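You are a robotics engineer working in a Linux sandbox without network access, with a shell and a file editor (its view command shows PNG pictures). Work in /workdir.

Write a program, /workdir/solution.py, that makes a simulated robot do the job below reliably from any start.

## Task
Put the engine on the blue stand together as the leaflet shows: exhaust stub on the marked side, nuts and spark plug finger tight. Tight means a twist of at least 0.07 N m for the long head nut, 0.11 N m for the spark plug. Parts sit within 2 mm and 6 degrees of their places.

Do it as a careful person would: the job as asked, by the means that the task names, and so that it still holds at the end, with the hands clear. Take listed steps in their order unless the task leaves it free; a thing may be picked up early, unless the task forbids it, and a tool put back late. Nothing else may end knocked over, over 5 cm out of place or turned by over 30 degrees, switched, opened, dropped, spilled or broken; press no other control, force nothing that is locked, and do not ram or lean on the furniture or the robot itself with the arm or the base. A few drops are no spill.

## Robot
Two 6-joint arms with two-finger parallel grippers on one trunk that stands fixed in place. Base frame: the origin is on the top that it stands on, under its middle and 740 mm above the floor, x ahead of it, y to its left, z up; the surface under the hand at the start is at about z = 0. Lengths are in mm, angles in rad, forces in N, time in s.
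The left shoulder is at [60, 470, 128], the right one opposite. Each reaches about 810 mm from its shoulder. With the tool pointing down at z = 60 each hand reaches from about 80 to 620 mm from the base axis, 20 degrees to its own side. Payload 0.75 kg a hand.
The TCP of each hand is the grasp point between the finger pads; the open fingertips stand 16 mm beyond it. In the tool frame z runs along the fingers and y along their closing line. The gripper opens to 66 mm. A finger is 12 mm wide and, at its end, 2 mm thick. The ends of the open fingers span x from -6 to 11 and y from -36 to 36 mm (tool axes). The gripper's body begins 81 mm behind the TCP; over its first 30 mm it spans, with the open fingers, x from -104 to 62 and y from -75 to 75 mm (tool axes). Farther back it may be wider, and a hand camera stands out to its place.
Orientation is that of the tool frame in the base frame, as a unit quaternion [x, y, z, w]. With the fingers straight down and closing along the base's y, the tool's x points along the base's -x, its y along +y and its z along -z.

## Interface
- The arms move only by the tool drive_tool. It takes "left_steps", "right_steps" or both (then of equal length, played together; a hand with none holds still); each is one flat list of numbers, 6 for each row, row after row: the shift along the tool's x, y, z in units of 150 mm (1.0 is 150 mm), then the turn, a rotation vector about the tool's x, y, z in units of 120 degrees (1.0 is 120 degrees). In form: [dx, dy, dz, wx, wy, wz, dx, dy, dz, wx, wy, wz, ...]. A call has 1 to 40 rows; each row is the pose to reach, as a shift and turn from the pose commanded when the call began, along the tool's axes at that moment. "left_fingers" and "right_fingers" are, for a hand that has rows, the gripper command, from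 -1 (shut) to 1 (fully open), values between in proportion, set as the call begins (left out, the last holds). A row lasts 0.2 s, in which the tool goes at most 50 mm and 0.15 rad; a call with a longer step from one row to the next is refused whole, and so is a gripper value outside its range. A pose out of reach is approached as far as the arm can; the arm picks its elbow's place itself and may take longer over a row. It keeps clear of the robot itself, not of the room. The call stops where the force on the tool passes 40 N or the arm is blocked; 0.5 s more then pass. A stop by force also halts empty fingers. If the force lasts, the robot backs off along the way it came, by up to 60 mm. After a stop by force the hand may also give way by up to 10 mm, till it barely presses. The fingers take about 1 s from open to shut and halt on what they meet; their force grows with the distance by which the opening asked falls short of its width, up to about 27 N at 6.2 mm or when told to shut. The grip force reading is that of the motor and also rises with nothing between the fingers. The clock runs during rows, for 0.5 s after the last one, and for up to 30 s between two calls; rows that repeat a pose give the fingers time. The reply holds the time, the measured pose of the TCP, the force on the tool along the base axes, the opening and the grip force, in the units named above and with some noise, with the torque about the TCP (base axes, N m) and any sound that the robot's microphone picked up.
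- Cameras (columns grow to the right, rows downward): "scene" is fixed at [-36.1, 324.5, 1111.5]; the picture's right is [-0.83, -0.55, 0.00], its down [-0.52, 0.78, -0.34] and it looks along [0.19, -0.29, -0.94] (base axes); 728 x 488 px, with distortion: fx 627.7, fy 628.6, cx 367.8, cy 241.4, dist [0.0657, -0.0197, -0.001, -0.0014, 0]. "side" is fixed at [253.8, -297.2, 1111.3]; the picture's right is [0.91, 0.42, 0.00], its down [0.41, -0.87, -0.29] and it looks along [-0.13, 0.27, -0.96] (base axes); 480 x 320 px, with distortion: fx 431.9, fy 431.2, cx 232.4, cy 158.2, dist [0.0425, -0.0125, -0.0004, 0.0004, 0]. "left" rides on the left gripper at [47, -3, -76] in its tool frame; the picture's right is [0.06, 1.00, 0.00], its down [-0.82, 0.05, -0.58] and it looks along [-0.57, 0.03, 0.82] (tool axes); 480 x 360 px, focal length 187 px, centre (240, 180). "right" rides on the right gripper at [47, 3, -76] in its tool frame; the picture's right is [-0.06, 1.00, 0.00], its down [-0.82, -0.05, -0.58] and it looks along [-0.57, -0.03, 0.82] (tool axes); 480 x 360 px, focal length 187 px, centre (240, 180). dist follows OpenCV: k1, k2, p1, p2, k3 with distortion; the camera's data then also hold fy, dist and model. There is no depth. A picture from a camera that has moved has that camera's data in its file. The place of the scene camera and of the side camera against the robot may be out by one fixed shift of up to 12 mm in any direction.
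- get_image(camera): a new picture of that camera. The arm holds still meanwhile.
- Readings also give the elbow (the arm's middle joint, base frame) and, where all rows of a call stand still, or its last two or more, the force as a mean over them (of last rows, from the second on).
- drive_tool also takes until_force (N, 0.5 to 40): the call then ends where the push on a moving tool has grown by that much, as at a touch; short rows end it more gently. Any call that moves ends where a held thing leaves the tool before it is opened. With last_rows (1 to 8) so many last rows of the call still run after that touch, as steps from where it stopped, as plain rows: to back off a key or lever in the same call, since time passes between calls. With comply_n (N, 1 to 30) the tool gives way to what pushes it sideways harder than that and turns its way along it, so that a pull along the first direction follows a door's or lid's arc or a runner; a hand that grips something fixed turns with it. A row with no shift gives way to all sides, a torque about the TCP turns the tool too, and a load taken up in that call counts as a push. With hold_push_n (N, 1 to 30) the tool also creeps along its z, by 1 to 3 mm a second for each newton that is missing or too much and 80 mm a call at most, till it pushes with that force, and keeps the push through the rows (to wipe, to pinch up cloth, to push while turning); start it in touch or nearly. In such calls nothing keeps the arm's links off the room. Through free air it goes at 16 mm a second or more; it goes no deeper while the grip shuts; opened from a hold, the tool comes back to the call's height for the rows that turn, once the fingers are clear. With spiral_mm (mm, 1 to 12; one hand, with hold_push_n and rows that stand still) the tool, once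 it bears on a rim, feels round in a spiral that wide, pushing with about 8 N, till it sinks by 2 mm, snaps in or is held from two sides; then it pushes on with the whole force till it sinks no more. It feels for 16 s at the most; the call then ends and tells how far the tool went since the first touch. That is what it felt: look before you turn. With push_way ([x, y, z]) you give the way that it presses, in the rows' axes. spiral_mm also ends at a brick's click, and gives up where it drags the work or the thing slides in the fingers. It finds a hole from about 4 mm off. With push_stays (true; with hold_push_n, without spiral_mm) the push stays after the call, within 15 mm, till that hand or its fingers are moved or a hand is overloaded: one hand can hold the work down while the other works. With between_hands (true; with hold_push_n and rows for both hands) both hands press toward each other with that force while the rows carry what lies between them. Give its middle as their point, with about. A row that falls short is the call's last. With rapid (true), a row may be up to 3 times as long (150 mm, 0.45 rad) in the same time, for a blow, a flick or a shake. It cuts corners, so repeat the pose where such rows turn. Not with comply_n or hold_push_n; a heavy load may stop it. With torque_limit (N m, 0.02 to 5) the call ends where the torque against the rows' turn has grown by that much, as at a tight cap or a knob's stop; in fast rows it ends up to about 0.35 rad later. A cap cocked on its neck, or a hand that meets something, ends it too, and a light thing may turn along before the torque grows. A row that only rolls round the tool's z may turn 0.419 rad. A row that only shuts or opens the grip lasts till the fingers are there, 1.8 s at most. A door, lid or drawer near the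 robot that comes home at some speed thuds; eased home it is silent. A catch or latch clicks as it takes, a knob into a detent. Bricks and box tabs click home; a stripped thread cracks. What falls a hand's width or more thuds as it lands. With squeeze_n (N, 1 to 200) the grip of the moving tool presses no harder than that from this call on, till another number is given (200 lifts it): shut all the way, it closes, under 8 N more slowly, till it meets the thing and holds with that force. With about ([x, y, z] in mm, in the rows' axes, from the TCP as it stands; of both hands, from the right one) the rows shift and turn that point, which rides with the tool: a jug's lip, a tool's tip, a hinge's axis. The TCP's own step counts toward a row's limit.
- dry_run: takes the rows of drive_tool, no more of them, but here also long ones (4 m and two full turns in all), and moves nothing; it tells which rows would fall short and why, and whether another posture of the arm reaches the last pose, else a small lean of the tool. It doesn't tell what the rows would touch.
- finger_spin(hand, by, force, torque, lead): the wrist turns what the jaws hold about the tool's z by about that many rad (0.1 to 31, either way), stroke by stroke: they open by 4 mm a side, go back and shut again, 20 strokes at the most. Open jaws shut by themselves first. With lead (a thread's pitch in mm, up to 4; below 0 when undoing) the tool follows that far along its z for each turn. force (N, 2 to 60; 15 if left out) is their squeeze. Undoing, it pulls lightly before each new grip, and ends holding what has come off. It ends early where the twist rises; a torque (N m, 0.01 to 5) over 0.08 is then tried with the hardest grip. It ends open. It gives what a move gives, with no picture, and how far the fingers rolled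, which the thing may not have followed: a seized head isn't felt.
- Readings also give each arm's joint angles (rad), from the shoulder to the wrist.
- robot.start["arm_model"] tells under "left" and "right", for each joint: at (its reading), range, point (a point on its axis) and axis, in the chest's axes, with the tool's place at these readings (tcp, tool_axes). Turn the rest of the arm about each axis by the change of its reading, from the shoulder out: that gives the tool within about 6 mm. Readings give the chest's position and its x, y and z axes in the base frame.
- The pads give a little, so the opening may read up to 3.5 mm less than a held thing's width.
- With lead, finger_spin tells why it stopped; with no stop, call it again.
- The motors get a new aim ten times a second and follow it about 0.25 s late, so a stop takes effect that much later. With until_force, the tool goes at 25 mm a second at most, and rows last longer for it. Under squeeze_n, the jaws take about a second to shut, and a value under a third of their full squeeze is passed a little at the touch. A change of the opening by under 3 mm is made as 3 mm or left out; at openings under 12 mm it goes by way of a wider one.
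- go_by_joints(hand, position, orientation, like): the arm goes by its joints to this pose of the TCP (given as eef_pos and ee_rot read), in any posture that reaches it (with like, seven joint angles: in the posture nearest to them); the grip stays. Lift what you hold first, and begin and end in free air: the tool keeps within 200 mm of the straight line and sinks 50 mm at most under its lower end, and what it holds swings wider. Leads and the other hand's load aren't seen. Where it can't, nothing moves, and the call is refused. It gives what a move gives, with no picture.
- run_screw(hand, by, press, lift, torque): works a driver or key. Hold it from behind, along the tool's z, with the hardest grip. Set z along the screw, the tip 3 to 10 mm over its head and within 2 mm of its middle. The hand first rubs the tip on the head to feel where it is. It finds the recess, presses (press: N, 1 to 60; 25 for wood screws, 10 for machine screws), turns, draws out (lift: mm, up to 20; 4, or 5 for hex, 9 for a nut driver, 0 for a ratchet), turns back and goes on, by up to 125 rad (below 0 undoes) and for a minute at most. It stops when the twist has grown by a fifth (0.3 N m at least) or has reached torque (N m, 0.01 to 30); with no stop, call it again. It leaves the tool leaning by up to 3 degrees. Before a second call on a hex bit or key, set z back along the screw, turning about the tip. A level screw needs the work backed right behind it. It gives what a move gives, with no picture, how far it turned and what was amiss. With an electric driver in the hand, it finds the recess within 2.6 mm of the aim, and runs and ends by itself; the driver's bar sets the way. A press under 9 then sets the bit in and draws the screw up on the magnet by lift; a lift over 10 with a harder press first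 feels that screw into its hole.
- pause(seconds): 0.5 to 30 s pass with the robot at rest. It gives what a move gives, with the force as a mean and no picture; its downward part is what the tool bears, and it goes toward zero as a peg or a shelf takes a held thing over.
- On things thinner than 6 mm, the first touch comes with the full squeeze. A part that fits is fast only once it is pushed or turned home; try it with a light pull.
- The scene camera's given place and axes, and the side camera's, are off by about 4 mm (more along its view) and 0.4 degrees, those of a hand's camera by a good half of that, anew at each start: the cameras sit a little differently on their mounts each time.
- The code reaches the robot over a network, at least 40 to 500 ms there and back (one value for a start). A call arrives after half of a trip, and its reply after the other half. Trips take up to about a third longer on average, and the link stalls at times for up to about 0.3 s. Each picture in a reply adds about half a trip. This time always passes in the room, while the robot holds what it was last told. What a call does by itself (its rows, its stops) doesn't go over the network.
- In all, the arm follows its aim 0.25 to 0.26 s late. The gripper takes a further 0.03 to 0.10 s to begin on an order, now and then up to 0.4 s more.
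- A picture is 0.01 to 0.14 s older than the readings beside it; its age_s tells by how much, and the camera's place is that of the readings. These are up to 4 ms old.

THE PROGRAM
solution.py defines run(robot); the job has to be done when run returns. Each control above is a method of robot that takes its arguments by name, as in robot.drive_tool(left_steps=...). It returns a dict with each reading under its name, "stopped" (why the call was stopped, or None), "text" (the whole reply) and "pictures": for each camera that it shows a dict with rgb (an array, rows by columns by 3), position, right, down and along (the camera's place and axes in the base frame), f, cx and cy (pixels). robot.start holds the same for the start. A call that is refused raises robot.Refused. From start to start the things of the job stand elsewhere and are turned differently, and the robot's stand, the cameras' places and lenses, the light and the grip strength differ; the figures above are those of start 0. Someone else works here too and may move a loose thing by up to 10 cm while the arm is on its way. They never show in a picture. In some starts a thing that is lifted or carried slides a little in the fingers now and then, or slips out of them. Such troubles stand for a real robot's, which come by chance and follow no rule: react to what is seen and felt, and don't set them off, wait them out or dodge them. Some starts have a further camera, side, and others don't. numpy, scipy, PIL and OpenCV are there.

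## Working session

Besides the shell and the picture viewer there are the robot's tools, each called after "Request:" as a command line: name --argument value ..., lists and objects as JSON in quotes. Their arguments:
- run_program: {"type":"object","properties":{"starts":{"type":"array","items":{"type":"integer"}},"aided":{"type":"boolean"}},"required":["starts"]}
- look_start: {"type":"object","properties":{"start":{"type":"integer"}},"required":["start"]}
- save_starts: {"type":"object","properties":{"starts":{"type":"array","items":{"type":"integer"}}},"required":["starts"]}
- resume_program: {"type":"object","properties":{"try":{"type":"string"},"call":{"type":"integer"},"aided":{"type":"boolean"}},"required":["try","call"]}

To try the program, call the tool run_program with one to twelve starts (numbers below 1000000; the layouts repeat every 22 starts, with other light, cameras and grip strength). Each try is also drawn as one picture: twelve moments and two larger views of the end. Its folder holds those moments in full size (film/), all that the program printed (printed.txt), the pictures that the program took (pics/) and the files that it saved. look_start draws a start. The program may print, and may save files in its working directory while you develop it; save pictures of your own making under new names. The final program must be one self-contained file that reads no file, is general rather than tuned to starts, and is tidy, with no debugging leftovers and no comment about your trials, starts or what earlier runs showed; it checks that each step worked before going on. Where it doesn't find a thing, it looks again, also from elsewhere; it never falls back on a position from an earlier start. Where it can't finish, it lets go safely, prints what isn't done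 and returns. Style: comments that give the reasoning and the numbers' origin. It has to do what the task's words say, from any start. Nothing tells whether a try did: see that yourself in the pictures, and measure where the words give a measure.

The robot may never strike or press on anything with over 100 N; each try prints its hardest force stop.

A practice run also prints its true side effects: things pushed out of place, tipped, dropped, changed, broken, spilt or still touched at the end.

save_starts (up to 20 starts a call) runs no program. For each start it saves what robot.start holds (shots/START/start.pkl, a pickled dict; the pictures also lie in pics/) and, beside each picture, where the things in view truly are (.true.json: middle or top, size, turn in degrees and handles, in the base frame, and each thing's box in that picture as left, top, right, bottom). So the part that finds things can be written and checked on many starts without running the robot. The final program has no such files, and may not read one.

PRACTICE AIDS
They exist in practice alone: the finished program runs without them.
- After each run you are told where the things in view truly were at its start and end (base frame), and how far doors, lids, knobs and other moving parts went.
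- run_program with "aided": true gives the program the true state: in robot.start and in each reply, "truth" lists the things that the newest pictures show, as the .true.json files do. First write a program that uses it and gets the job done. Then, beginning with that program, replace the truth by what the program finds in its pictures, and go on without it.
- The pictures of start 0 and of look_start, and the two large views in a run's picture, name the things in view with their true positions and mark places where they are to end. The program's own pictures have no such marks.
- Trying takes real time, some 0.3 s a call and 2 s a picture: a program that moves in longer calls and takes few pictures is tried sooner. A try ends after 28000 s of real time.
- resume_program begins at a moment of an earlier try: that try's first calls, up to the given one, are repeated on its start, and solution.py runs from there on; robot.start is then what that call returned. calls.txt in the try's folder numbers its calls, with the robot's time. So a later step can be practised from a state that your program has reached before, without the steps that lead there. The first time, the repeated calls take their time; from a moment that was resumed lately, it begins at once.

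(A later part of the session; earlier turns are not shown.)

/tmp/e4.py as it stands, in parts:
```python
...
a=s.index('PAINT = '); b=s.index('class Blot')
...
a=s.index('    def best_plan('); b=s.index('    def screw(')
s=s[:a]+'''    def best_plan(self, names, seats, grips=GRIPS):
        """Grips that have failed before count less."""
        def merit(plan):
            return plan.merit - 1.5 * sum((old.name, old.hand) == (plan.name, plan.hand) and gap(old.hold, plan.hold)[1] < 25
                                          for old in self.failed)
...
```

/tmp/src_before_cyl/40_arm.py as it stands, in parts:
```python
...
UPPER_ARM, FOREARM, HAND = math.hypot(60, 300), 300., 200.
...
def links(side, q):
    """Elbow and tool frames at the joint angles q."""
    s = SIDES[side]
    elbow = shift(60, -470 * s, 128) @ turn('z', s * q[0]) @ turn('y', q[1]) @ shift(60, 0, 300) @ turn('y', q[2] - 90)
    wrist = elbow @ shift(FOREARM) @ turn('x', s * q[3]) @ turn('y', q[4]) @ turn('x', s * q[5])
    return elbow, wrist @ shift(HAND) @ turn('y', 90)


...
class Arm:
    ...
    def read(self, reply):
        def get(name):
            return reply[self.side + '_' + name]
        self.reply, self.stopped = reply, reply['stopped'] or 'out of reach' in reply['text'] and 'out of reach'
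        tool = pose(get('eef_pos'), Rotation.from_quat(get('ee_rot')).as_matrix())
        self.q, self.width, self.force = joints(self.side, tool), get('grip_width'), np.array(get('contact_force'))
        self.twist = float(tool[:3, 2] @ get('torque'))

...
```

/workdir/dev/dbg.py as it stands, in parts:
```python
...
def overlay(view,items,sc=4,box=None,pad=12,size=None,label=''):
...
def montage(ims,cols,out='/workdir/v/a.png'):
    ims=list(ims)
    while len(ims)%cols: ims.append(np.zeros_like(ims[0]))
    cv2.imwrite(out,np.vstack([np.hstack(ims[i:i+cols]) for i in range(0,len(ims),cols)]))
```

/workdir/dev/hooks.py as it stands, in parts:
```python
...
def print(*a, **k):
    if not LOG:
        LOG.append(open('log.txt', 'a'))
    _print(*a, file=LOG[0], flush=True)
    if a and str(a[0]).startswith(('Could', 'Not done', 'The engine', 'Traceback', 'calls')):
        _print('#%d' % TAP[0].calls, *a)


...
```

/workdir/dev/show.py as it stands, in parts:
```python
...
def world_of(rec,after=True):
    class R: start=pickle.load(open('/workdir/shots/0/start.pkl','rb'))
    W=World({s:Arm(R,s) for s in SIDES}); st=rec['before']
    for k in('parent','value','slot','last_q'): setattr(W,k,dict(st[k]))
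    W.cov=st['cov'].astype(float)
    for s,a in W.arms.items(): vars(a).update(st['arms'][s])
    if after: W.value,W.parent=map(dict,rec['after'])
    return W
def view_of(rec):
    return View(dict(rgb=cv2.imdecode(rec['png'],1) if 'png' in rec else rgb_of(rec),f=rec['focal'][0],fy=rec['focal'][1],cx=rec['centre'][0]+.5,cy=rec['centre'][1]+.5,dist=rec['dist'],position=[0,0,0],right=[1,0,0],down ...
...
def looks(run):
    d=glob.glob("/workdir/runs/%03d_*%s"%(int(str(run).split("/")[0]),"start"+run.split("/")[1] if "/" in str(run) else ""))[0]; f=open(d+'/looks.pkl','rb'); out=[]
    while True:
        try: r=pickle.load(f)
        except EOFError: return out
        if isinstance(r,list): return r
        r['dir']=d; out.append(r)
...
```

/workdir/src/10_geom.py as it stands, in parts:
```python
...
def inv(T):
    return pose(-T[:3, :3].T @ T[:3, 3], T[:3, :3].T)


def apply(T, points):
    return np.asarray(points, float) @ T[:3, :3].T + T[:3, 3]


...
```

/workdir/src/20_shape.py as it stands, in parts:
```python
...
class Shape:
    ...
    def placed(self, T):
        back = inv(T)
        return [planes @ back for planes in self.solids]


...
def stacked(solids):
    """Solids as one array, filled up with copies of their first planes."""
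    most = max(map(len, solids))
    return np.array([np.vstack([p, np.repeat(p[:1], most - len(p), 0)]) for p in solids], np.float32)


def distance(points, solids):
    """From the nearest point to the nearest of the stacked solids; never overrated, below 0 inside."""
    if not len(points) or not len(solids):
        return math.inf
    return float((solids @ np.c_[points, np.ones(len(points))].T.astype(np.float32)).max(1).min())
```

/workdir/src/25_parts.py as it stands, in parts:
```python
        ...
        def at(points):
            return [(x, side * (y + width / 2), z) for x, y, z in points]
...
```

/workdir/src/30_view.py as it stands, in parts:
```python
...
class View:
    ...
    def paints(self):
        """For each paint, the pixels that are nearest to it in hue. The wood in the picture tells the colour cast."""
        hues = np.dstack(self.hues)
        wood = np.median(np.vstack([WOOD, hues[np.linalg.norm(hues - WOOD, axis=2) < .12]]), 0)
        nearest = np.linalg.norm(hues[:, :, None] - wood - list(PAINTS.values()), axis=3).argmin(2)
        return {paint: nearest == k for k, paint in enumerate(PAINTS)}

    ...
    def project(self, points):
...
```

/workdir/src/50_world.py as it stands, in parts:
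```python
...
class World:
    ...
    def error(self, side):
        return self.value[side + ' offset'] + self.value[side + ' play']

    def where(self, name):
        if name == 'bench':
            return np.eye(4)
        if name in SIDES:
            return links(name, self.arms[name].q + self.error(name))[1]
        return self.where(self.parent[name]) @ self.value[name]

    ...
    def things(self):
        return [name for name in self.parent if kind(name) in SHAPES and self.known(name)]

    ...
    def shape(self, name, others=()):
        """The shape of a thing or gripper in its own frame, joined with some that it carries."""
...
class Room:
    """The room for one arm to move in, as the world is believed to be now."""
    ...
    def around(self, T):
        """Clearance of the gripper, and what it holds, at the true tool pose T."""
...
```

```bash
cd /workdir; grep -n "spot\|== mark\|Could" runs/036_start325/log.txt | head -60 | cut -c1-150; echo; sed -n 1,60p runs/036_start324/log.txt | grep -n "#2[0-9]\|#1[5-9]\|plan\|miss " | cut -c1-220
```

```text
1:   spot crankcase scene camera 0.62 [195.  27. 120.] 0
2:   spot board scene camera 0.63 [ 101. -239.    3.] -125
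3:   spot rest scene camera 0.5 [ 41. 259.   0.] -83
4:   spot rest side camera 0.33 [ 254. -480.    0.] -5
5:   spot rest left camera 0.3 [211. 284.  -2.] -91
6:   spot rest right camera 0.23 [371.  66.  -0.] -2
7:   spot cylinder scene camera 0.8 [202. 244.   0.] -102
8:   spot head scene camera 0.7 [179. 346.   0.] -89
9:   spot leaflet left camera 0.71 [433. 239.  -0.] -78
20:== mark find rest call 0 t 0 real 199 cpu 39 22:40:21
21:   spot rest scene camera 0.5 [ 42. 260.   0.] -83
22:   spot rest side camera 0.31 [ 382. -526.   -0.] 175
24:   spot rest right camera 0.3 [191. 335.  -0.] -9
27:   spot rest left camera 0.49 [ 66. 274.  -2.] -80
30:   spot rest right camera 0.21 [ 156. -289.    0.] -130
32:   spot rest right camera 0.23 [364. 195.   0.] -83
33:Could not find the rest: the rest is not where it was.
43:== mark find rest call 16 t 78.2 real 324 cpu 58 22:42:27
45:   spot rest scene camera 0.5 [ 42. 260.  -0.] -83
46:   spot rest side camera 0.33 [ 380. -526.    0.] 177
48:   spot rest right camera 0.31 [185. 331.   1.] -10
51:   spot rest left camera 0.48 [ 66. 274.  -2.] -80
54:   spot rest right camera 0.21 [ 155. -290.    0.] -130
56:   spot rest right camera 0.31 [-106.  466.    0.] -96
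57:Could not find the rest: the rest is not where it was.
67:== mark find rest call 34 t 133.7 real 442 cpu 77 22:44:24
69:   spot rest scene camera 0.5 [ 42. 260.  -0.] -84
70:   spot rest side camera 0.31 [ 382. -528.    1.] 179
72:   spot rest right camera 0.31 [184. 333.   1.] -9
75:   spot rest left camera 0.48 [ 66. 274.  -3.] -80
78:   spot rest right camera 0.22 [ 155. -289.    0.] -130
80:   spot rest right camera 0.71 [ 68. 255.  -4.] -88
93:== mark calibrate left call 49 t 184.9 real 553 cpu 100 22:46:15
113:== mark calibrate right call 60 t 217.4 real 606 cpu 104 22:47:09
133:== mark fit dowel 0 call 70 t 244.1 real 648 cpu 108 22:47:50
183:== mark fit dowel 1 call 99 t 299.7 real 732 cpu 117 22:49:14
233:== mark fit base gasket 2 call 129 t 359.5 real 821 cpu 129 22:50:43
288:== mark fit cylinder 3 call 159 t 415.8 real 906 cpu 139 22:52:08
339:== mark fit head gasket 4 call 190 t 479.1 real 1007 cpu 157 22:53:49
388:== mark fit head 5 call 216 t 527.8 real 1088 cpu 167 22:55:10
434:== mark fit washer 6 call 241 t 580.2 real 1172 cpu 182 22:56:34
494:== mark fit washer 7 call 267 t 629.6 real 1263 cpu 193 22:58:06
544:== mark fit washer 8 call 292 t 680.5 real 1354 cpu 204 22:59:36
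594:== mark fit washer 9 call 316 t 728.0 real 1443 cpu 215 23:01:05
645:== mark fit nut 10 call 341 t 776.0 real 1583 cpu 224 23:03:25
695:== mark fit nut 11 call 365 t 820.5 real 1665 cpu 232 23:04:47
745:== mark fit nut 12 call 389 t 864.0 real 1731 cpu 240 23:05:53
795:== mark fit nut 13 call 415 t 915.9 real 1798 cpu 249 23:07:00
845:== mark screw nut 10 call 439 t 957.4 real 1857 cpu 255 23:07:59
969:== mark screw nut 11 call 518 t 1115.9 real 2079 cpu 264 23:11:41
1111:== mark screw nut 12 call 603 t 1289.9 real 2306 cpu 273 23:15:28
1241:== mark screw nut 13 call 683 t 1451.8 real 2523 cpu 281 23:19:06
1368:== mark fit plug 14 call 758 t 1595.5 real 2708 cpu 288 23:22:11
1430:== mark screw plug 14 call 784 t 1642.8 real 2771 cpu 296 23:23:13

21:   #1 t35 l n19 by [ -73.64 -439.39  -20.81] miss [ 0.44  1.59 -0.79] dq [-0.29 -0.15  0.34  0.39  0.12 -0.16] F [-1.   2.2 -2.7]
23:   #3 t38 l n4 by [-35.11 -38.25 -36.21] miss [-0.99 -1.25 -0.29] dq [ 0.13  0.21 -0.22  0.07  0.07 -0.2 ] F [ 0.5 -0.7  1.9]
25:   #5 t42 l n12 by [ 79.28 -15.87  14.51] miss [ 1.82  2.47 -0.91] dq [-0.29 -0.73  1.42 -0.24 -0.44 -0.87] F [-4.4  4.6 -2.5]
28:   #8 t50 l n25 by [ 28.2 490.7  44.5] miss [ 1.7 -3.2  2.6] dq [ 0.37  0.39 -0.86  0.49  0.35  0.42] F [ 2.8 -0.6  2.7]
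41:   #11 t57 r n18 by [-145.81  284.64   26.2 ] miss [ 1.71 -0.94 -1.9 ] dq [-0.54 -0.08  0.51  0.48 -0.23 -0.36] F [-0.9 -2.7 -2.6]
43:   #13 t61 r n8 by [ 26.81 -26.08 -79.86] miss [-0.31 -1.42  0.86] dq [-0.05 -0.26  0.01 -0.26  0.16  0.07] F [2.3 3.1 1.5]
45:   #16 t68 r n20 by [-55.85  52.27  -5.57] miss [-0.55  1.83  1.27] dq [ 0.15  0.15 -0.44  0.01 -0.01  0.07] F [-0.3 -3.2 -1.1]
46:   #17 see r crankcase 0.83 moved [ 0.69 -0.03  0.37 -0.11 -0.02 -0.11]
48:plan dowel 0 right crankcase [-24.   24.   -6.5] lean 0 drop 45.3 merit 2.78 slant 5 5 (0, 0, 9)
49:   #18 t76 r fingers 19.4 -> 19.7 force 0.1 moved [-0.1  0.6  0.3]
50:   #20 t83 r n27 by [  -9.88 -119.62 -143.32] miss [-0.92  0.92  2.12] dq [ 0.04 -0.29 -0.13  0.32  0.08 -0.28] F [1.1 3.3 0.2]
51:   #21 see r board+ 0.78 moved [-0.61  0.25  0.37  0.03 -0.02  0.24]
52:   #21 see r dowel 0 0.68 moved [-0.21 -0.13  0.02 -0.   -0.   -0.  ]
53:   #22 drive_tool: {} stopped in row 8 (right hand): the force on the tool passed its limit at 43 N (the readings are from after the stop); the commanded pose is now the measured one | stops so far: 1, the hardest at 
54:   #22 t87 r n7 by [ -0.18  -0.46 -66.84] miss [ 4.48 10.36 28.64] dq [-0.31 -4.35 -1.47  0.61  0.77 -0.51] F [-1.  -0.3 -1.4]
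55:   #23 see r board+ 0.77 moved [-0.01  0.15 -0.05  0.02 -0.06  0.01]
56:   #23 see r dowel 0 0.78 moved [-0.05  0.02  0.02 -0.    0.01 -0.01]
57:   #24 drive_tool: {} stopped in row 3 (right hand): the force on the tool passed its limit at 40 N (the readings are from after the stop); the commanded pose is now the measured one | stops so far: 2, the hardest at 
58:   #24 t89 r n8 by [ -4.62  -9.65 -50.77] miss [ 5.42  6.75 40.77] dq [-0.67 -6.24 -2.49  0.31  4.74  0.19] F [ 0.6 -0.1 -2.1]
```

```bash
cd /workdir; sed -n 50,85p runs/036_start324/log.txt | cut -c1-330; ls runs/036_start324/pics | head -40; cat src/25_parts.py | sed -n 1,287p | grep -n "def robot_shape" -A32
```

```text
   #20 t83 r n27 by [  -9.88 -119.62 -143.32] miss [-0.92  0.92  2.12] dq [ 0.04 -0.29 -0.13  0.32  0.08 -0.28] F [1.1 3.3 0.2]
   #21 see r board+ 0.78 moved [-0.61  0.25  0.37  0.03 -0.02  0.24]
   #21 see r dowel 0 0.68 moved [-0.21 -0.13  0.02 -0.   -0.   -0.  ]
   #22 drive_tool: {} stopped in row 8 (right hand): the force on the tool passed its limit at 43 N (the readings are from after the stop); the commanded pose is now the measured one | stops so far: 1, the hardest at 43 N
   #22 t87 r n7 by [ -0.18  -0.46 -66.84] miss [ 4.48 10.36 28.64] dq [-0.31 -4.35 -1.47  0.61  0.77 -0.51] F [-1.  -0.3 -1.4]
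   #23 see r board+ 0.77 moved [-0.01  0.15 -0.05  0.02 -0.06  0.01]
   #23 see r dowel 0 0.78 moved [-0.05  0.02  0.02 -0.    0.01 -0.01]
   #24 drive_tool: {} stopped in row 3 (right hand): the force on the tool passed its limit at 40 N (the readings are from after the stop); the commanded pose is now the measured one | stops so far: 2, the hardest at 43 N
   #24 t89 r n8 by [ -4.62  -9.65 -50.77] miss [ 5.42  6.75 40.77] dq [-0.67 -6.24 -2.49  0.31  4.74  0.19] F [ 0.6 -0.1 -2.1]
Could not put on a dowel: the hand was stopped on its way to the dowel.
== trouble Trouble('the hand was stopped on its way to the dowel') call 24   File "solution.py", line 2499, in fit
    sure = fitting.run()
  File "solution.py", line 2190, in run
    self.take()
    ~~~~~~~~~^^
  File "solution.py", line 1975, in take
    raise Trouble(f'the hand was stopped on its way to the {self.part}')

   #27 t90 r fingers 20.0 -> 19.7 force 0.1 moved [0.  0.6 0.5]
   #28 t94 r n13 by [  0.83   0.03 119.88] miss [0.67 0.67 3.32] dq [ 0.03 -0.38 -0.23 -0.14 -0.11 -0.43] F [ 0.4  0.3 -2.1]
== mark fit dowel 0 call 28 t 94.0 real 380 cpu 64 22:43:24
plan dowel 0 right crankcase [-24.   24.   -6.5] lean 0 drop 45.3 merit 2.77 slant 5 5 (0, 0, 9)
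   #29 t101 r fingers 19.4 -> 19.7 force 0.0 moved [0.2 0.6 1.8]
   #30 t104 r n6 by [ -7.66  -9.75 -79.59] miss [1.76 1.75 4.89] dq [-0.16 -0.42 -0.57 -0.02  0.24 -0.55] F [ 0.  -0.5  0.2]
   #31 see r board+ 0.78 moved [ 0.09 -0.07  0.02  0.03 -0.06 -0.04]
   #31 see r dowel 0 0.72 moved [-0.02 -0.04  0.02 -0.   -0.    0.  ]
   #32 t107 r n7 by [ -2.46  -1.68 -69.82] miss [-1.24  0.78  1.52] dq [ 0.39 -0.49  0.21 -0.16 -0.3   0.07] F [0.1 0.4 0.7]
   #33 see r board+ 0.74 moved [ 0.17  0.09  0.26  0.1  -0.03 -0.01]
   #33 see r dowel 0 0.81 moved [-0.02 -0.1   0.05 -0.02 -0.02  0.01]
   #34 t110 r n8 by [  0.67  -0.26 -23.26] miss [-0.67  1.46 -0.74] dq [ 0.16  0.36 -0.25  0.16  0.02  0.1 ] F [0.2 0.7 1.5]
   #35 see r board+ 0.70 moved [ 0.05 -0.03 -0.35 -0.06 -0.07 -0.09]
   #35 see r dowel 0 0.82 moved [-0.04  0.    0.04 -0.01  0.01 -0.01]
take miss [-1.45  0.04  0.48]
   #36 t113 r fingers 0.0 -> 8.2 force 23.9 moved [ 0.3 -0.2 -0.4]
   #37 see r dowel 0 0.68 moved [-0.12  0.18 -0.19 -0.24  0.57  0.  ]
   #38 t115 r n5 by [ 0.4  -0.01 39.9 ] miss [-0.6  -1.09 -0.7 ] dq [ 0.1   0.01  0.14 -0.15  0.09 -0.05] F [ 1.5  0.6 -1.1]
000_left.json
000_left.png
000_right.json
000_right.png
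000_scene.json
000_scene.png
000_side.json
000_side.png
003_left.json
003_left.png
005_left.json
005_left.png
008_left.json
008_left.png
012_scene.json
012_scene.png
013_side.json
013_side.png
016_right.json
016_right.png
018_right.json
018_right.png
022_right.json
022_right.png
028_right.json
028_right.png
030_right.json
030_right.png
033_scene.json
033_scene.png
034_right.json
034_right.png
040_right.json
040_right.png
043_right.json
043_right.png
045_right.json
045_right.png
048_right.json
048_right.png
246:def robot_shape():
247-    """The mast and the arms' feet, in the base frame."""
248-    s = Shape()
249-    s.block(48, 48, 48, 0, 60)
250-    s.block(24, 24, 24, 60, 560)
251-    for y in (470, -470):
252-        s.block(105, 105, 70, 0, 25, 60, y)
253-        s.block(55, 55, 40, 25, 175, 60, y)
254-    return s
255-
256-
257-SHAPES = {'crankcase': crankcase_shape(), 'board': board_shape(), 'rest': rest_shape(), 'leaflet': leaflet_shape(),
258-          'dowel': dowel_shape(), 'base gasket': gasket_shape(24.1, 5.45), 'cylinder': cylinder_shape(),
259-          'head gasket': gasket_shape(20.5, 4.2), 'head': head_shape(), 'washer': washer_shape(),
260-          'nut': nut_shape(), 'plug': plug_shape(), 'stub': stub_shape()}
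261-TUMBLED = {'cylinder': tumbled_shape(), 'head': SHAPES['head']}
262-
263-# Where the small parts wait on the board and the gaskets on their rest.
264-ON_BOARD = ([('dowel', upright(x, -55, 12)) for x in (-75, -25)]
265-            + [('washer', upright(x, -5, 21.2)) for x in (-75, -25, 25, 75)]
266-            + [('nut', upright(x, 45, 12)) for x in (-75, -25, 25, 75)]
267-            + [('plug', upright(60, -55, 16))])
268-ON_REST = [('base gasket', upright(-52, 0, 21)), ('head gasket', upright(52, 0, 21))]
269-
270-PAINT = {'dowel': 'brass', 'nut': 'brass', 'base gasket': 'green', 'head gasket': 'copper',
271-         'cylinder': 'grey', 'head': 'grey', 'washer': 'grey', 'plug': 'grey'}
272-# The ways in which each part can come to rest on a level, upright first; gaskets and washers only lie flat.
273-LYING, FLIPPED = turn('y', 90), turn('y', 180)
274-RESTING = {'dowel': [np.eye(4), LYING], 'nut': [np.eye(4), LYING], 'plug': [LYING @ turn('z', 30)],
275-           'cylinder': [np.eye(4), LYING, turn('y', -90), turn('x', -90), turn('x', 90), FLIPPED],
276-           'head': [np.eye(4), LYING, turn('x', 90), FLIPPED]}
277-
278-
```

```bash
cd /workdir; grep -n "def gripper_shape" -B3 -A42 src/25_parts.py; grep -n "def crankcase_shape" -A32 src/25_parts.py; cat > dev/c1.py <<'E'
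from show import *
L=looks('36/324')
for call in (21,23,26,33):
    rec=[r for r in L if r['call']==call]
    if not rec: continue
    W=world_of(rec[0]); T=W.where('right'); q=W.arms['right'].q
    print(call,'tool',T[:3,3].round(1),'x',T[:3,0].round(2),'z',T[:3,2].round(2),'q',q.round(1))
    R=Room(W,'right',20,skip=['left'])
    own=apply(T,R.hand.skin)
    for n in W.things():
        s=W.shape(n); d=[distance([p],stacked(s.placed(W.where(n)))) for p in own[::1]] if n in('crankcase','leaflet','board','plug 10') else None
        if d: k=int(np.argmin(d)); print('  ',n,round(d[k],1),'tool pt',R.hand.skin[k].round(),'base',own[k].round())
    print('  at',R.at(q),'around',R.around(T))
    el,_=links('right',q+W.error('right')); print('  elbow',el[:3,3].round(),'wrist',apply(el,(FOREARM,0,0)).round())
E
cd dev; python3 c1.py
```

```text
217-
218-
219-@functools.lru_cache(maxsize=None)
220:def gripper_shape(width):
221-    """In the tool frame. The fingers' edges were fitted to the hand cameras' pictures at many widths."""
222-    s = Shape(2.5)
223-    for side in (1, -1):
224-        def at(points):
225-            return [(x, side * (y + width / 2), z) for x, y, z in points]
226-        s.line(*at([(8.9, -.1, 16.1), (.3, -.1, 16)]), sign=-side)
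227-        s.line(*at([(-1.5, 0, 14.4), (-22.6, 5.9, -43.6)]), sign=-side)
228-        s.line(*at([(8.7, 2.3, 16), (16.2, 18.2, -21)]), sign=side)
229-        waist = [(-14.4, 3.7, -21), (15.5, 3.7, -21), (16, 17.8, -21), (-14.4, 17.8, -21)]
230-        s.hull(at([(9.2, 0, 15.8), (-.9, 0, 15.8), (8.4, 1.9, 15.8), (-.9, 1.9, 15.8)] + waist))
231-        s.hull(at(waist + [(x, y, z) for x, z in ((27, -45), (-24, -50), (22, -81), (-22, -81)) for y in (6.5, 24)]))
232-    s.block(24, 75, 0, -112, -81)                     # rail
233-    s.block(32, 32, 0, -230, -112)                    # motor and wrist
234-    s.hull([(x, y, z) for x, z in ((-24, -115), (-24, -150), (-105, -100), (-105, -125), (-75, -150)) for y in (-23, 23)])  # bracket
235-    return s
236-
237-
238-def camera_shape():
239-    """The hand camera's housing; apart from the gripper, since it mustn't hide its own view."""
240-    s = Shape()
241-    s.hull([(x, y, z) for x, z in ((40, -76), (62, -72), (62, -105), (24, -105), (24, -90)) for y in (-14, 14)])
242-    return s
243-
244-
245-@functools.lru_cache(maxsize=None)
246-def robot_shape():
247-    """The mast and the arms' feet, in the base frame."""
248-    s = Shape()
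249-    s.block(48, 48, 48, 0, 60)
250-    s.block(24, 24, 24, 60, 560)
251-    for y in (470, -470):
252-        s.block(105, 105, 70, 0, 25, 60, y)
253-        s.block(55, 55, 40, 25, 175, 60, y)
254-    return s
255-
256-
257-SHAPES = {'crankcase': crankcase_shape(), 'board': board_shape(), 'rest': rest_shape(), 'leaflet': leaflet_shape(),
258-          'dowel': dowel_shape(), 'base gasket': gasket_shape(24.1, 5.45), 'cylinder': cylinder_shape(),
259-          'head gasket': gasket_shape(20.5, 4.2), 'head': head_shape(), 'washer': washer_shape(),
260-          'nut': nut_shape(), 'plug': plug_shape(), 'stub': stub_shape()}
261-TUMBLED = {'cylinder': tumbled_shape(), 'head': SHAPES['head']}
262-
16:def crankcase_shape():
17-    """Origin in the middle of the deck; x points away from the marked side, y to the flywheel."""
18-    s = Shape(2.5)
19-    s.outline(36, 34, 8.2, 0)
20-    s.block(36, 34, 8.2, -40, 0)
21-    s.circle(0, 0, 0, 23.5, sign=-1)
22-    for x, y in STUDS:
23-        s.rod(x, y, 3.2, 1, 84.2)
24-        s.rod(x, y, 3.45, 84.2, STUD_TOP - 2, weight=2)
25-        s.circle(x, y, 84.2, 3.45)
26-        s.circle(x, y, STUD_TOP, 2.2)
27-        s.block(2.2, 2.2, 2.2, 84, STUD_TOP, x, y)
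28-    for x, y in DOWEL_STUDS:
29-        s.circle(x, y, 0, 6.55, sign=-1)
30-    s.rod(0, 0, 20, 14.8, 50.5)
31-    s.circle(0, 0, 52.7, 18)
32-    s.circle(0, 0, 14.8, 20)
33-    s.block(18, 18, 18, 15, 52.7)
34-    s.outline(85, 75, 0, 5 - DECK, x=25, weight=.4)
35-    s.block(85, 75, 0, -DECK, 5 - DECK, x=25)
36-    s.block(50, 50, 50, -36, 52, place=shift(0, 0, -60) @ turn('x', 90))
37-    s.block(45, 45, 45, -70, -40, place=shift(0, 0, -60) @ turn('x', 90))
38-    s.block(45, 44, 8, -DECK, -35, x=58)
39-    return s
40-
41-
42-def trim_shape():
43-    """What looks like brass on the crankcase: the flywheel and the yellow mark."""
44-    s = Shape()
45-    s.block(45, 45, 45, -70, -40, place=shift(0, 0, -60) @ turn('x', 90))
46-    s.block(1, 24, 0, -18, -6, x=-36)
47-    return s
48-
21 tool [ 169.  -209.4  121.9] x [-0.03 -1.   -0.09] z [ 0.    0.09 -1.  ] q [ 66.2 -13.7 125.9   1.4  62.7 -30.6]
   plug 10 95.8 tool pt [ 27. -34. -45.] base [ 202. -241.  164.]
   crankcase 9.9 tool pt [-105.    0. -100.] base [ 172. -114.  231.]
   board 84.6 tool pt [  9. -10.  16.] base [ 179. -217.  105.]
   leaflet 198.7 tool pt [-24. -75. -81.] base [ 245. -195.  205.]
  at 9.108505249023438 around 9.108505249023438
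  elbow [  55. -482.  434.] wrist [ 169. -228.  321.]
23 tool [ 173.7 -199.5   83.8] x [-0.03 -0.98 -0.17] z [ 0.03  0.17 -0.99] q [ 66.  -10.9 131.8   2.1  49.4 -31.6]
   plug 10 68.2 tool pt [ 62. -14. -83.] base [ 183. -275.  155.]
   crankcase 6.1 tool pt [-105.    0. -100.] base [ 174. -113.  200.]
   board 46.3 tool pt [  9. -10.  16.] base [ 184. -206.   67.]
   leaflet 184.6 tool pt [-24. -75. -81.] base [ 247. -192.  170.]
  at 6.087841033935547 around 6.087841033935547
  elbow [  61. -468.  434.] wrist [ 167. -233.  281.]
33 tool [ 166.6 -209.    56.3] x [ 0.48 -0.87 -0.09] z [-0.04  0.08 -1.  ] q [ 65.5  -6.2 132.5   3.9  50.2 -63.8]
   plug 10 62.6 tool pt [ 62.  14. -83.] base [ 187. -277.  133.]
   crankcase 33.4 tool pt [ -95.  -23. -133.] base [ 146. -126.  198.]
   board 28.0 tool pt [ 9. 10. 16.] base [ 162. -221.   40.]
   leaflet 173.0 tool pt [ 24. -75. -81.] base [ 247. -201.  135.]
  at 12.943997383117676 around 12.943997383117676
  elbow [  72. -445.  433.] wrist [ 174. -225.  255.]
```

```bash
cd /workdir; cat dev/dbg.py | head -70; ls runs/036_start324/film; sed -n 20,32p runs/036_start324/calls.txt | cut -c1-200
```

```text
import pickle,glob,os,sys
def load(*names):
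    g={}
    for f in sorted(glob.glob('/workdir/src/*.py')):
        if not names or any(os.path.basename(f).startswith(n) for n in names): exec(compile(open(f).read(),f,'exec'),g)
    return g
import numpy as np,cv2
def overlay(view,items,sc=4,box=None,pad=12,size=None,label=''):
    pts=[view.sight(s,T,c)[1] for s,T,c in items]
    al=np.vstack(pts) if len(pts) and sum(map(len,pts)) else np.array([[150,0],[330,200]])
    if box is None:
        lo,hi=al.min(0)-pad,al.max(0)+pad; c=(lo+hi)/2; h=(hi-lo).max()/2
        box=(c[0]-h,c[1]-h,c[0]+h,c[1]+h)
    if size: sc=size/(box[2]-box[0])
    M=np.array([[sc,0,-box[0]*sc],[0,sc,-box[1]*sc]],float)
    im=cv2.warpAffine(np.ascontiguousarray(view.rgb[:,:,::-1]),M,(int(round((box[2]-box[0])*sc)),int(round((box[3]-box[1])*sc))),flags=cv2.INTER_CUBIC)
    for k,p in enumerate(pts):
        for u in p@M[:,:2].T+M[:,2]: cv2.circle(im,(int(u[0]*16),int(u[1]*16)),14,[(0,0,255),(0,255,0),(255,255,0),(255,0,255)][k%4],-1,cv2.LINE_AA,4)
    cv2.putText(im,str(label),(4,16),0,.5,(0,255,255),1,cv2.LINE_AA)
    return im
def montage(ims,cols,out='/workdir/v/a.png'):
    ims=list(ims)
    while len(ims)%cols: ims.append(np.zeros_like(ims[0]))
    cv2.imwrite(out,np.vstack([np.hstack(ims[i:i+cols]) for i in range(0,len(ims),cols)]))
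00_0s.png
01_83s.png
02_120s.png
03_201s.png
04_281s.png
05_407s.png
06_541s.png
07_786s.png
08_927s.png
09_1144s.png
10_1341s.png
11_1607s.png
20 82.9 s drive_tool
21 83.1 s get_image
22 86.6 s drive_tool
23 86.9 s get_image
24 88.8 s drive_tool
25 89.0 s get_image
26 89.4 s get_image
27 90.5 s drive_tool
28 94.0 s drive_tool
29 101.3 s drive_tool
30 103.5 s drive_tool
31 103.8 s get_image
32 106.9 s drive_tool
```

```bash
cd /workdir; cat > dev/c2.py <<'E'
from show import *
L=looks('36/324')
rec=[r for r in L if r['call']==23][0]; W=world_of(rec)
import json
ims=[]
for f in ('033_scene','000_scene'):
    rgb=cv2.imread('/workdir/runs/036_start324/pics/%s.png'%f)
    ims.append(rgb)
print(open('/workdir/runs/036_start324/pics/033_scene.json').read()[:600])
im=cv2.resize(ims[0][60:330,330:690],None,fx=4,fy=4,interpolation=cv2.INTER_CUBIC)
cv2.imwrite('/workdir/v/a.png',im)
E
cd dev; python3 c2.py
```

```text
{"position": [-349.8, -565.6, 745.7], "right": [0.712, -0.7022, 0.0], "down": [-0.4128, -0.4186, -0.8089], "along": [0.568, 0.5759, -0.5879], "f": 643.9, "cx": 367.8, "cy": 241.4, "fy": 644.8, "dist": [0.0657, -0.0197, -0.001, -0.0014, 0], "model": "radial", "age_s": 0.041}
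```

View /workdir/v/a.png

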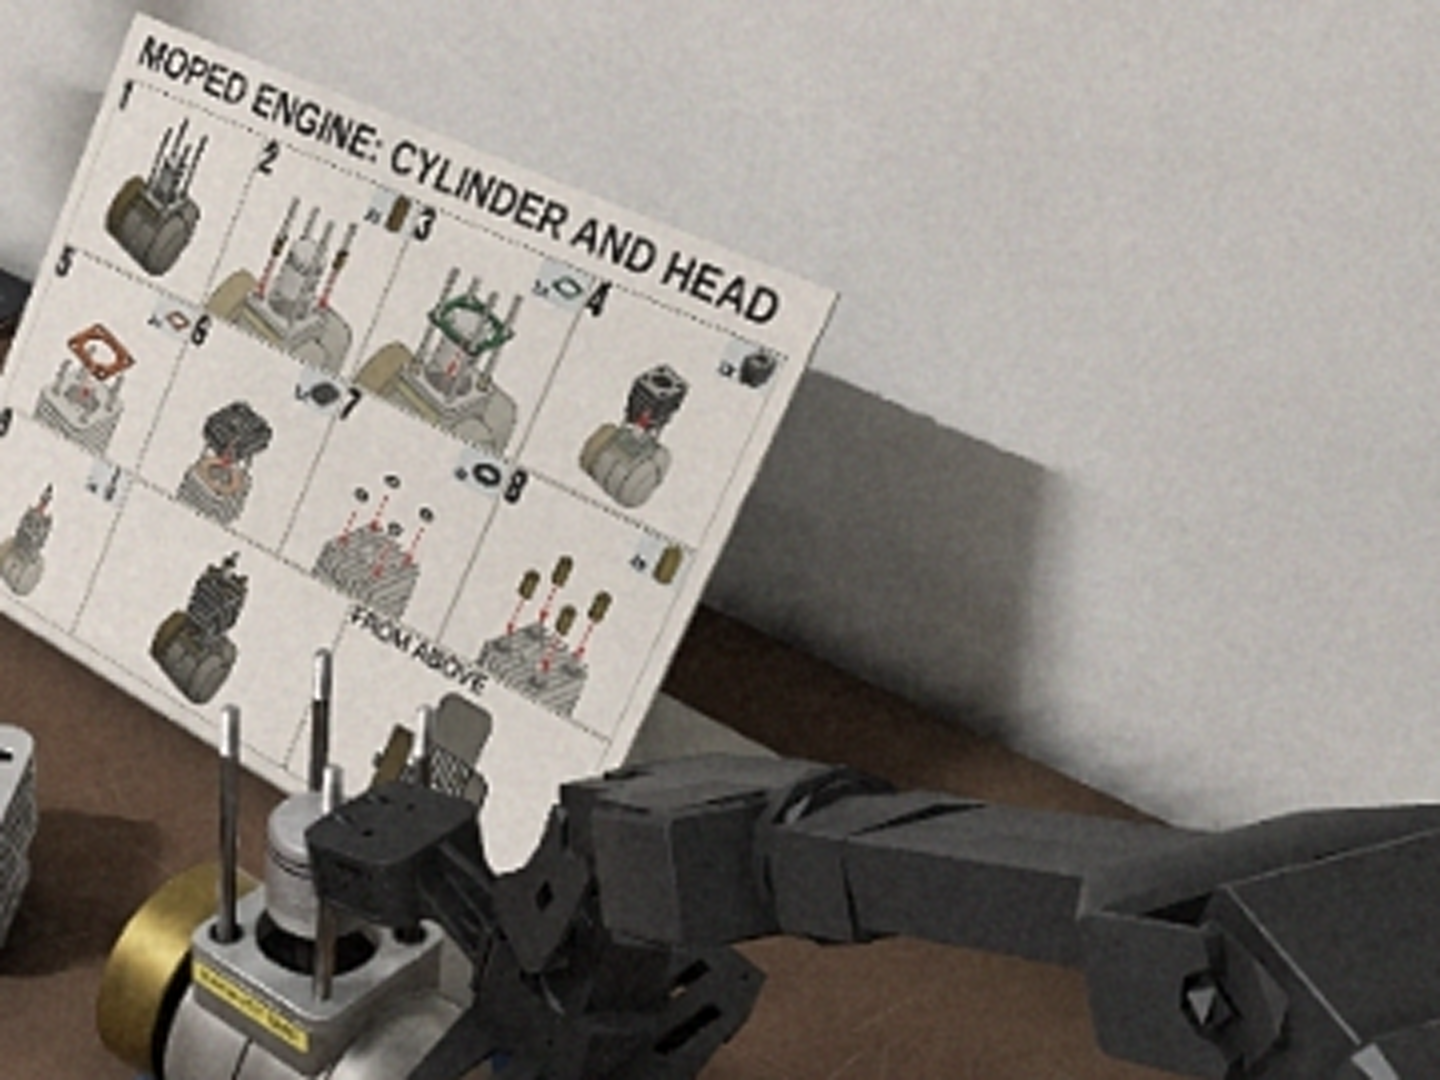

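```bash
cd /workdir; cat > /tmp/v.py <<'E'
import cv2,numpy as np
a=cv2.imread('/workdir/runs/036_start325/pics/000_scene.png'); b=cv2.imread('/workdir/runs/036_start325/pics/000_side.png'); c=cv2.imread('/workdir/runs/036_start325/pics/000_left.png')
im=np.zeros((680,1208,3),np.uint8); im[:488,:728]=a; im[:320,728:]=b; im[320:,728:]=c
cv2.imwrite('/workdir/v/a.png',im)
E
python3 /tmp/v.py
```

```text
(no output)
```

View /workdir/v/a.png

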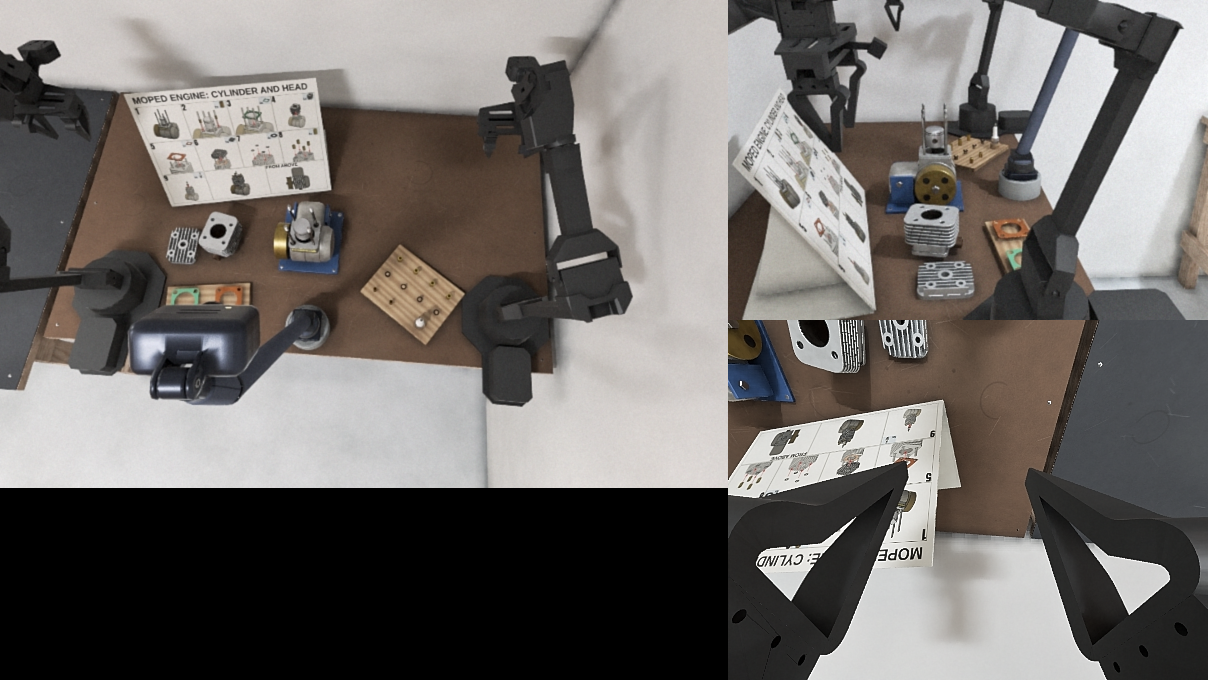

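```bash
cd /workdir; sed -n 494,570p runs/036_start318/log.txt | cut -c1-130 | grep -v "^ *File\|^    [a-z~]"; grep -n "paints" -B2 -A22 src/30_view.py | sed -n 1,70p
```

```text
take miss [ 1.2   0.11 -0.78]
   #266 t631 r fingers 0.0 -> 12.8 force 25.2 moved [-1.  -0.8 -0.9]
   #267 see r washer 3 0.64 moved [ 0.56 -0.4   0.08  0.07  0.17  0.  ]
   #268 t633 r n5 by [ 0.78 -0.62 40.25] miss [-0.88  0.32 -0.95] dq [ 0.03  0.19 -0.04  0.27  0.12 -0.12] F [ 0.2  0.  -2. ]
   #269 see r crankcase 0.00 moved [0. 0. 0. 0. 0. 0.]
   #269 see r cylinder 0.00 moved [0. 0. 0. 0. 0. 0.]
   #269 see r head 0.00 moved [0. 0. 0. 0. 0. 0.]
   #269 see r washer 3 0.92 moved [-0.11 -0.04 -0.03 -0.03 -0.22 -0.  ]
   #270 drive_tool: {} stopped in row 9 (right hand): the held thing left the tool; the commanded pose is now the measured one | h
   #270 t638 r n14 by [-88.82 215.42 178.11] miss [ 71.72 -93.02 -41.21] dq [-12.   -16.    31.05  -2.61 -17.6   20.96] F [0.6 1. 
Could not put on a washer: the washer is not where it was.
== trouble Lost('the washer is not where it was') call 270   File "solution.py", line 2740, in g

   #273 t641 r fingers 20.0 -> 20.0 force 0.1 moved [ 0.2  0.3 -0.1]
== mark find washer 3 call 273 t 640.8 real 1334 cpu 208 22:59:12
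   #274 t645 r n15 by [  30.4 -208.4  143.1] miss [ 0.5 -0.1 -1.7] dq [ 0.05  0.02  0.34 -0.2  -0.22  0.21] F [-0.2  0.3 -1.2]
   #277 t652 r n9 by [ -23.04  223.27 -176.07] miss [-2.76  0.63  0.97] dq [ 0.33 -0.23  0.14  0.08 -0.01 -0.07] F [0.5 0.1 1.3]
   #278 see r cylinder 0.82 moved [ 0.59 -0.16 -0.87 -0.02 -0.15  0.04]
   #278 see r head 0.00 moved [0. 0. 0. 0. 0. 0.]
   #278 see r crankcase 0.62 moved [-0.07  0.18  0.06  0.04  0.01  0.01]
   #279 t656 r n5 by [112.37 -19.3   -2.87] miss [ 0.73 -0.7  -4.63] dq [-0.24  0.64 -0.21  0.33  0.37 -0.14] F [-0.8 -1.3  0.3]
   #280 see r cylinder 0.00 moved [0. 0. 0. 0. 0. 0.]
   #280 see r head 0.00 moved [0. 0. 0. 0. 0. 0.]
   #280 see r crankcase 0.79 moved [-0.21 -0.01  0.03 -0.    0.03  0.02]
   #281 t661 r n15 by [-231.74   24.88  -11.48] miss [ 2.24 -0.18  1.28] dq [-0.22 -0.15 -0.03 -0.25 -0.1  -0.05] F [ 1.3  3.3 -0.
   #282 see r cylinder 0.66 moved [ 0.84 -0.23 -1.46 -0.09 -0.21  0.  ]
   #282 see r head 0.75 moved [ 0.01  0.    0.02 -0.    0.   -0.  ]
   #282 see r crankcase 0.69 moved [ 0.65 -0.54 -0.04 -0.08 -0.11 -0.02]
   #283 t666 r n11 by [  19.87 -117.13   12.06] miss [-1.67  0.93  1.44] dq [ 0.46 -0.11 -0.19 -0.12  0.13  0.13] F [-0.1  0.8 -1.
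   #284 see r cylinder 0.70 moved [ 0.98 -0.12 -1.64 -0.04 -0.24  0.02]
   #284 see r head 0.00 moved [0. 0. 0. 0. 0. 0.]
   #284 see r crankcase 0.61 moved [ 0.   -0.2  -0.06 -0.04  0.04 -0.03]
   #285 t671 r n9 by [264.36 101.08  -5.26] miss [ 0.34 -1.78  0.96] dq [-0.22 -0.13 -0.02  0.2   0.28 -0.24] F [-3.6 -3.9 -2.2]
   #286 see r cylinder 0.00 moved [0. 0. 0. 0. 0. 0.]
   #286 see r head 0.00 moved [0. 0. 0. 0. 0. 0.]
   #286 see r crankcase 0.52 moved [ 0.06  0.37  0.2   0.07 -0.02 -0.01]
   #288 t680 r n32 by [-141.2 -211.6  185.3] miss [-0.2  1.4 -0.2] dq [ 0.25  0.11 -0.07  0.01 -0.04  0.37] F [2.3 1.3 2.2]
   #290 t688 l n27 by [ 141.76 -363.94 -157.6 ] miss [ 1.54 -3.36 -0.7 ] dq [ 0.07  0.29 -0.39  0.1  -0.61  0.07] F [ 1.  -1.4  0.
   #291 see l cylinder 0.74 moved [-0.08  0.45 -0.68  0.06  0.05  0.02]
   #291 see l head 0.00 moved [0. 0. 0. 0. 0. 0.]
   #291 see l crankcase 0.36 moved [0. 0. 0. 0. 0. 0.]
   #292 t692 l n9 by [-155.61  135.28    4.14] miss [ 0.41  0.02 -2.84] dq [ 0.09  0.04  0.46 -0.22 -0.71 -0.18] F [ 2.1 -2.  -0.4
   #293 see l cylinder 0.00 moved [0. 0. 0. 0. 0. 0.]
   #293 see l head 0.00 moved [0. 0. 0. 0. 0. 0.]
   #293 see l crankcase 0.91 moved [ 0.25  0.7  -0.99  0.17 -0.04 -0.  ]
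   #294 t696 l n7 by [-196.98  -70.23  -12.74] miss [ 0.08  1.63 -0.66] dq [-0.15 -0.2   0.35  0.01 -0.03 -0.44] F [ 1.5 -2.5 -0.2
   #295 see l cylinder 0.00 moved [0. 0. 0. 0. 0. 0.]
   #295 see l head 0.00 moved [0. 0. 0. 0. 0. 0.]
   #295 see l crankcase 0.92 moved [-0.21  0.01 -0.06  0.01  0.03 -0.02]
   #297 t705 l n28 by [211.4 301.4 172.3] miss [-0.8  0.4  2. ] dq [-0.   -0.03 -0.38 -0.12  0.41  0.07] F [-0.3  0.5 -1.9]
   #299 t713 r n29 by [-212.12  183.96 -198.41] miss [ 1.22 -0.76 -0.49] dq [-0.16 -0.03  0.08 -0.17  0.04 -0.05] F [ 1.3 -0.4  1.
   #300 see r cylinder 0.00 moved [0. 0. 0. 0. 0. 0.]
   #300 see r head 0.00 moved [0. 0. 0. 0. 0. 0.]
   #300 see r crankcase 0.96 moved [ 0.69 -0.02  0.19  0.02 -0.09 -0.07]
   #301 t717 r n11 by [   6.6  -158.27    2.76] miss [-0.7   0.17 -0.16] dq [ 0.07 -0.49  0.3   0.13 -0.53 -0.04] F [-0.2  3.2  0.
   #302 see r cylinder 0.00 moved [0. 0. 0. 0. 0. 0.]
   #302 see r head 0.00 moved [0. 0. 0. 0. 0. 0.]
   #302 see r crankcase 0.00 moved [0. 0. 0. 0. 0. 0.]
   #304 t725 r n22 by [ 167.26 -138.47   20.28] miss [ 0.24  0.07 -0.08] dq [ 0.55  0.38 -0.21 -0.54  0.3   1.  ] F [1.2 1.  1. ]
   #305 see r cylinder 0.00 moved [0. 0. 0. 0. 0. 0.]
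   #305 see r head 0.00 moved [0. 0. 0. 0. 0. 0.]
   #305 see r crankcase 0.91 moved [-0.33  0.05  0.15  0.02  0.03  0.02]
   #306 t729 r n8 by [183.72 110.17  -8.44] miss [-0.72 -0.17  0.84] dq [-0.08  0.02 -0.26  0.3   0.51 -0.18] F [-2.1 -2.1 -1.3]
   #307 see r cylinder 0.00 moved [0. 0. 0. 0. 0. 0.]
   #307 see r head 0.00 moved [0. 0. 0. 0. 0. 0.]
   #307 see r crankcase 0.00 moved [0. 0. 0. 0. 0. 0.]
   #308 t734 r n13 by [-209.58  312.31  118.87] miss [-3.42 -2.11  0.73] dq [ 0.2  -1.08  1.79  0.13 -0.53 -0.12] F [-3.2 -6.  -3.
   #309 see r crankcase 0.81 moved [ 0.38  1.01  0.32  0.18 -0.04 -0.05]
   #309 see r cylinder 0.49 moved [-0.06 -0.05 -0.03 -0.    0.    0.01]
   #309 see r head 0.78 moved [ 0.19  0.17  0.3  -0.    0.03 -0.02]
   #309 see r washer 3 0.38 moved [0. 0. 0. 0. 0. 0.]
   confirm washer 3 crankcase [np.float64(0.3832006169781857)] [223.97  -4.09 209.8 ]
3-# ------------------------------------------------------------------ pictures
4-
5:# Hues (see View.hues) as measured in pictures: the bench's, and from there those of the paints and metals.
6-# Board and rest differ from the bench by 0.06 at most.
7-WOOD = (.22, .19)
8-PAINTS = {'wood': (0, 0), 'grey': (-.21, -.17), 'brass': (-.05, .35), 'green': (-.6, .05), 'copper': (.24, .23), 'blue': (-.6, -.55)}
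9-
10-
11-def sample(image, uv):
12-    uv = uv.astype(np.float32)
13-    return cv2.remap(image, uv[..., 0], uv[..., 1], cv2.INTER_LINEAR, borderMode=cv2.BORDER_REPLICATE)
14-
15-
16-class View:
17-    """One picture, and the fitting of shapes to its edges."""
18-
19-    def __init__(self, picture):
20-        self.rgb = picture['rgb']
21-        self.focal = np.array([picture['f'], picture.get('fy', picture['f'])], float)
22-        self.centre = np.array([picture['cx'], picture['cy']], float) - .5
23-        self.dist = np.array(picture.get('dist', np.zeros(5)), float)
24-        axes = np.array([picture[k] for k in ('right', 'down', 'along')], float).T
25-        self.place = pose(picture['position'], Rotation.from_matrix(axes).as_matrix())
26-        # Dividing by the picture's mean level makes the edge thresholds hold in any light.
27-        self.image = cv2.GaussianBlur(self.rgb.astype(np.float32), (0, 0), .6)
--
42-
43-    @functools.cached_property
44:    def paints(self):
45-        """For each paint, the pixels that are nearest to it in hue. The wood in the picture tells the colour cast."""
46-        hues = np.dstack(self.hues)
47-        wood = np.median(np.vstack([WOOD, hues[np.linalg.norm(hues - WOOD, axis=2) < .12]]), 0)
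48-        nearest = np.linalg.norm(hues[:, :, None] - wood - list(PAINTS.values()), axis=3).argmin(2)
49-        return {paint: nearest == k for k, paint in enumerate(PAINTS)}
50-
51-    def unpainted(self, paint):
52-        """How many pixels each one lies from the nearest of that paint."""
53-        if paint not in self.far:
54:            self.far[paint] = cv2.distanceTransform((~self.paints[paint]).astype(np.uint8), cv2.DIST_L2, 3)
55-        return self.far[paint]
56-
57-    def shown(self, points, covers):
58-        """Which points (camera frame) the picture should show."""
59-        uv = self.project(points)
60-        return (points[:, 2] > 15) & (uv > 0).all(1) & (uv < self.size - 1).all(1) & ~hidden(points, covers, -.5)
61-
62-    def rays(self, uv):
63-        """Through these pixels, each 1 mm deep."""
64-        lens = np.c_[np.vstack([np.diag(self.focal), (0, 0)]), (*self.centre, 1)]
65-        return np.c_[cv2.undistortPoints(np.array(uv, float)[:, None], lens, self.dist)[:, 0], np.ones(len(uv))]
66-
67-    def project(self, points):
68-        xy = points[:, :2] / np.maximum(points[:, 2:], 1.)
69-        if self.dist.any():
70-            k1, k2, p1, p2, k3 = self.dist
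71-            x, y = xy.T
72-            r2 = np.minimum(x * x + y * y, 1.5)
73-            k = 1 + r2 * (k1 + r2 * (k2 + r2 * k3))
74-            xy = np.c_[x * k + 2 * p1 * x * y + p2 * (r2 + 2 * x * x),
75-                       y * k + p1 * (r2 + 2 * y * y) + 2 * p2 * x * y]
76-        return xy * self.focal + self.centre
```

```bash
cd /workdir; sed -n 28,42p src/30_view.py; cat > dev/c3.py <<'E'
from show import *
import sys
L=looks('36/318'); P=np.array([[277,-134,13.]]); ims=[]
for rec in L:
    if 273<rec['call']<308 or 330<rec['call']<365:
        W=world_of(rec); v=view_of(rec); c=rec['camera']
        X=apply(inv(W.where(c)),P); u=v.project(X)[0]
        if X[0,2]>0 and (u>5).all() and (u<v.size-5).all():
            h=16; box=(u[0]-h,u[1]-h,u[0]+h,u[1]+h)
            a=overlay(v,[],box=box,size=240,label='%d %s d%.0f r%.0f'%(rec['call'],c[:2],X[0,2],u[1]))
            m=v.paints['grey'].astype(np.uint8)*255; M=np.array([[7.5,0,-box[0]*7.5],[0,7.5,-box[1]*7.5]])
            ims+= [a,np.dstack([cv2.warpAffine(m,M,(240,240),flags=cv2.INTER_NEAREST)]*3)]
montage(ims[:32],8)
E
cd dev; python3 c3.py
```

```text
        self.image *= 100 / max(30., float(np.mean(self.image)))
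        self.size, self.far = np.array(self.rgb.shape[1::-1]), {}

    def hues(self):
        """The logarithms of red over green and of green over blue, which shade doesn't change."""
        level = np.log(cv2.GaussianBlur(self.rgb.astype(np.float32), (0, 0), .8) + 8)
        return level[..., 0] - level[..., 1], level[..., 1] - level[..., 2]

    def brass(self):
        """1 on brass and right beside it, 0 elsewhere. This measure reads 0.45 on nuts and dowels, 0.13 on the wood."""
        red, yellow = self.hues
        return cv2.dilate(np.clip((yellow - .5 * abs(red) - .13) / .11, 0, 1), np.ones((5, 5)))
```

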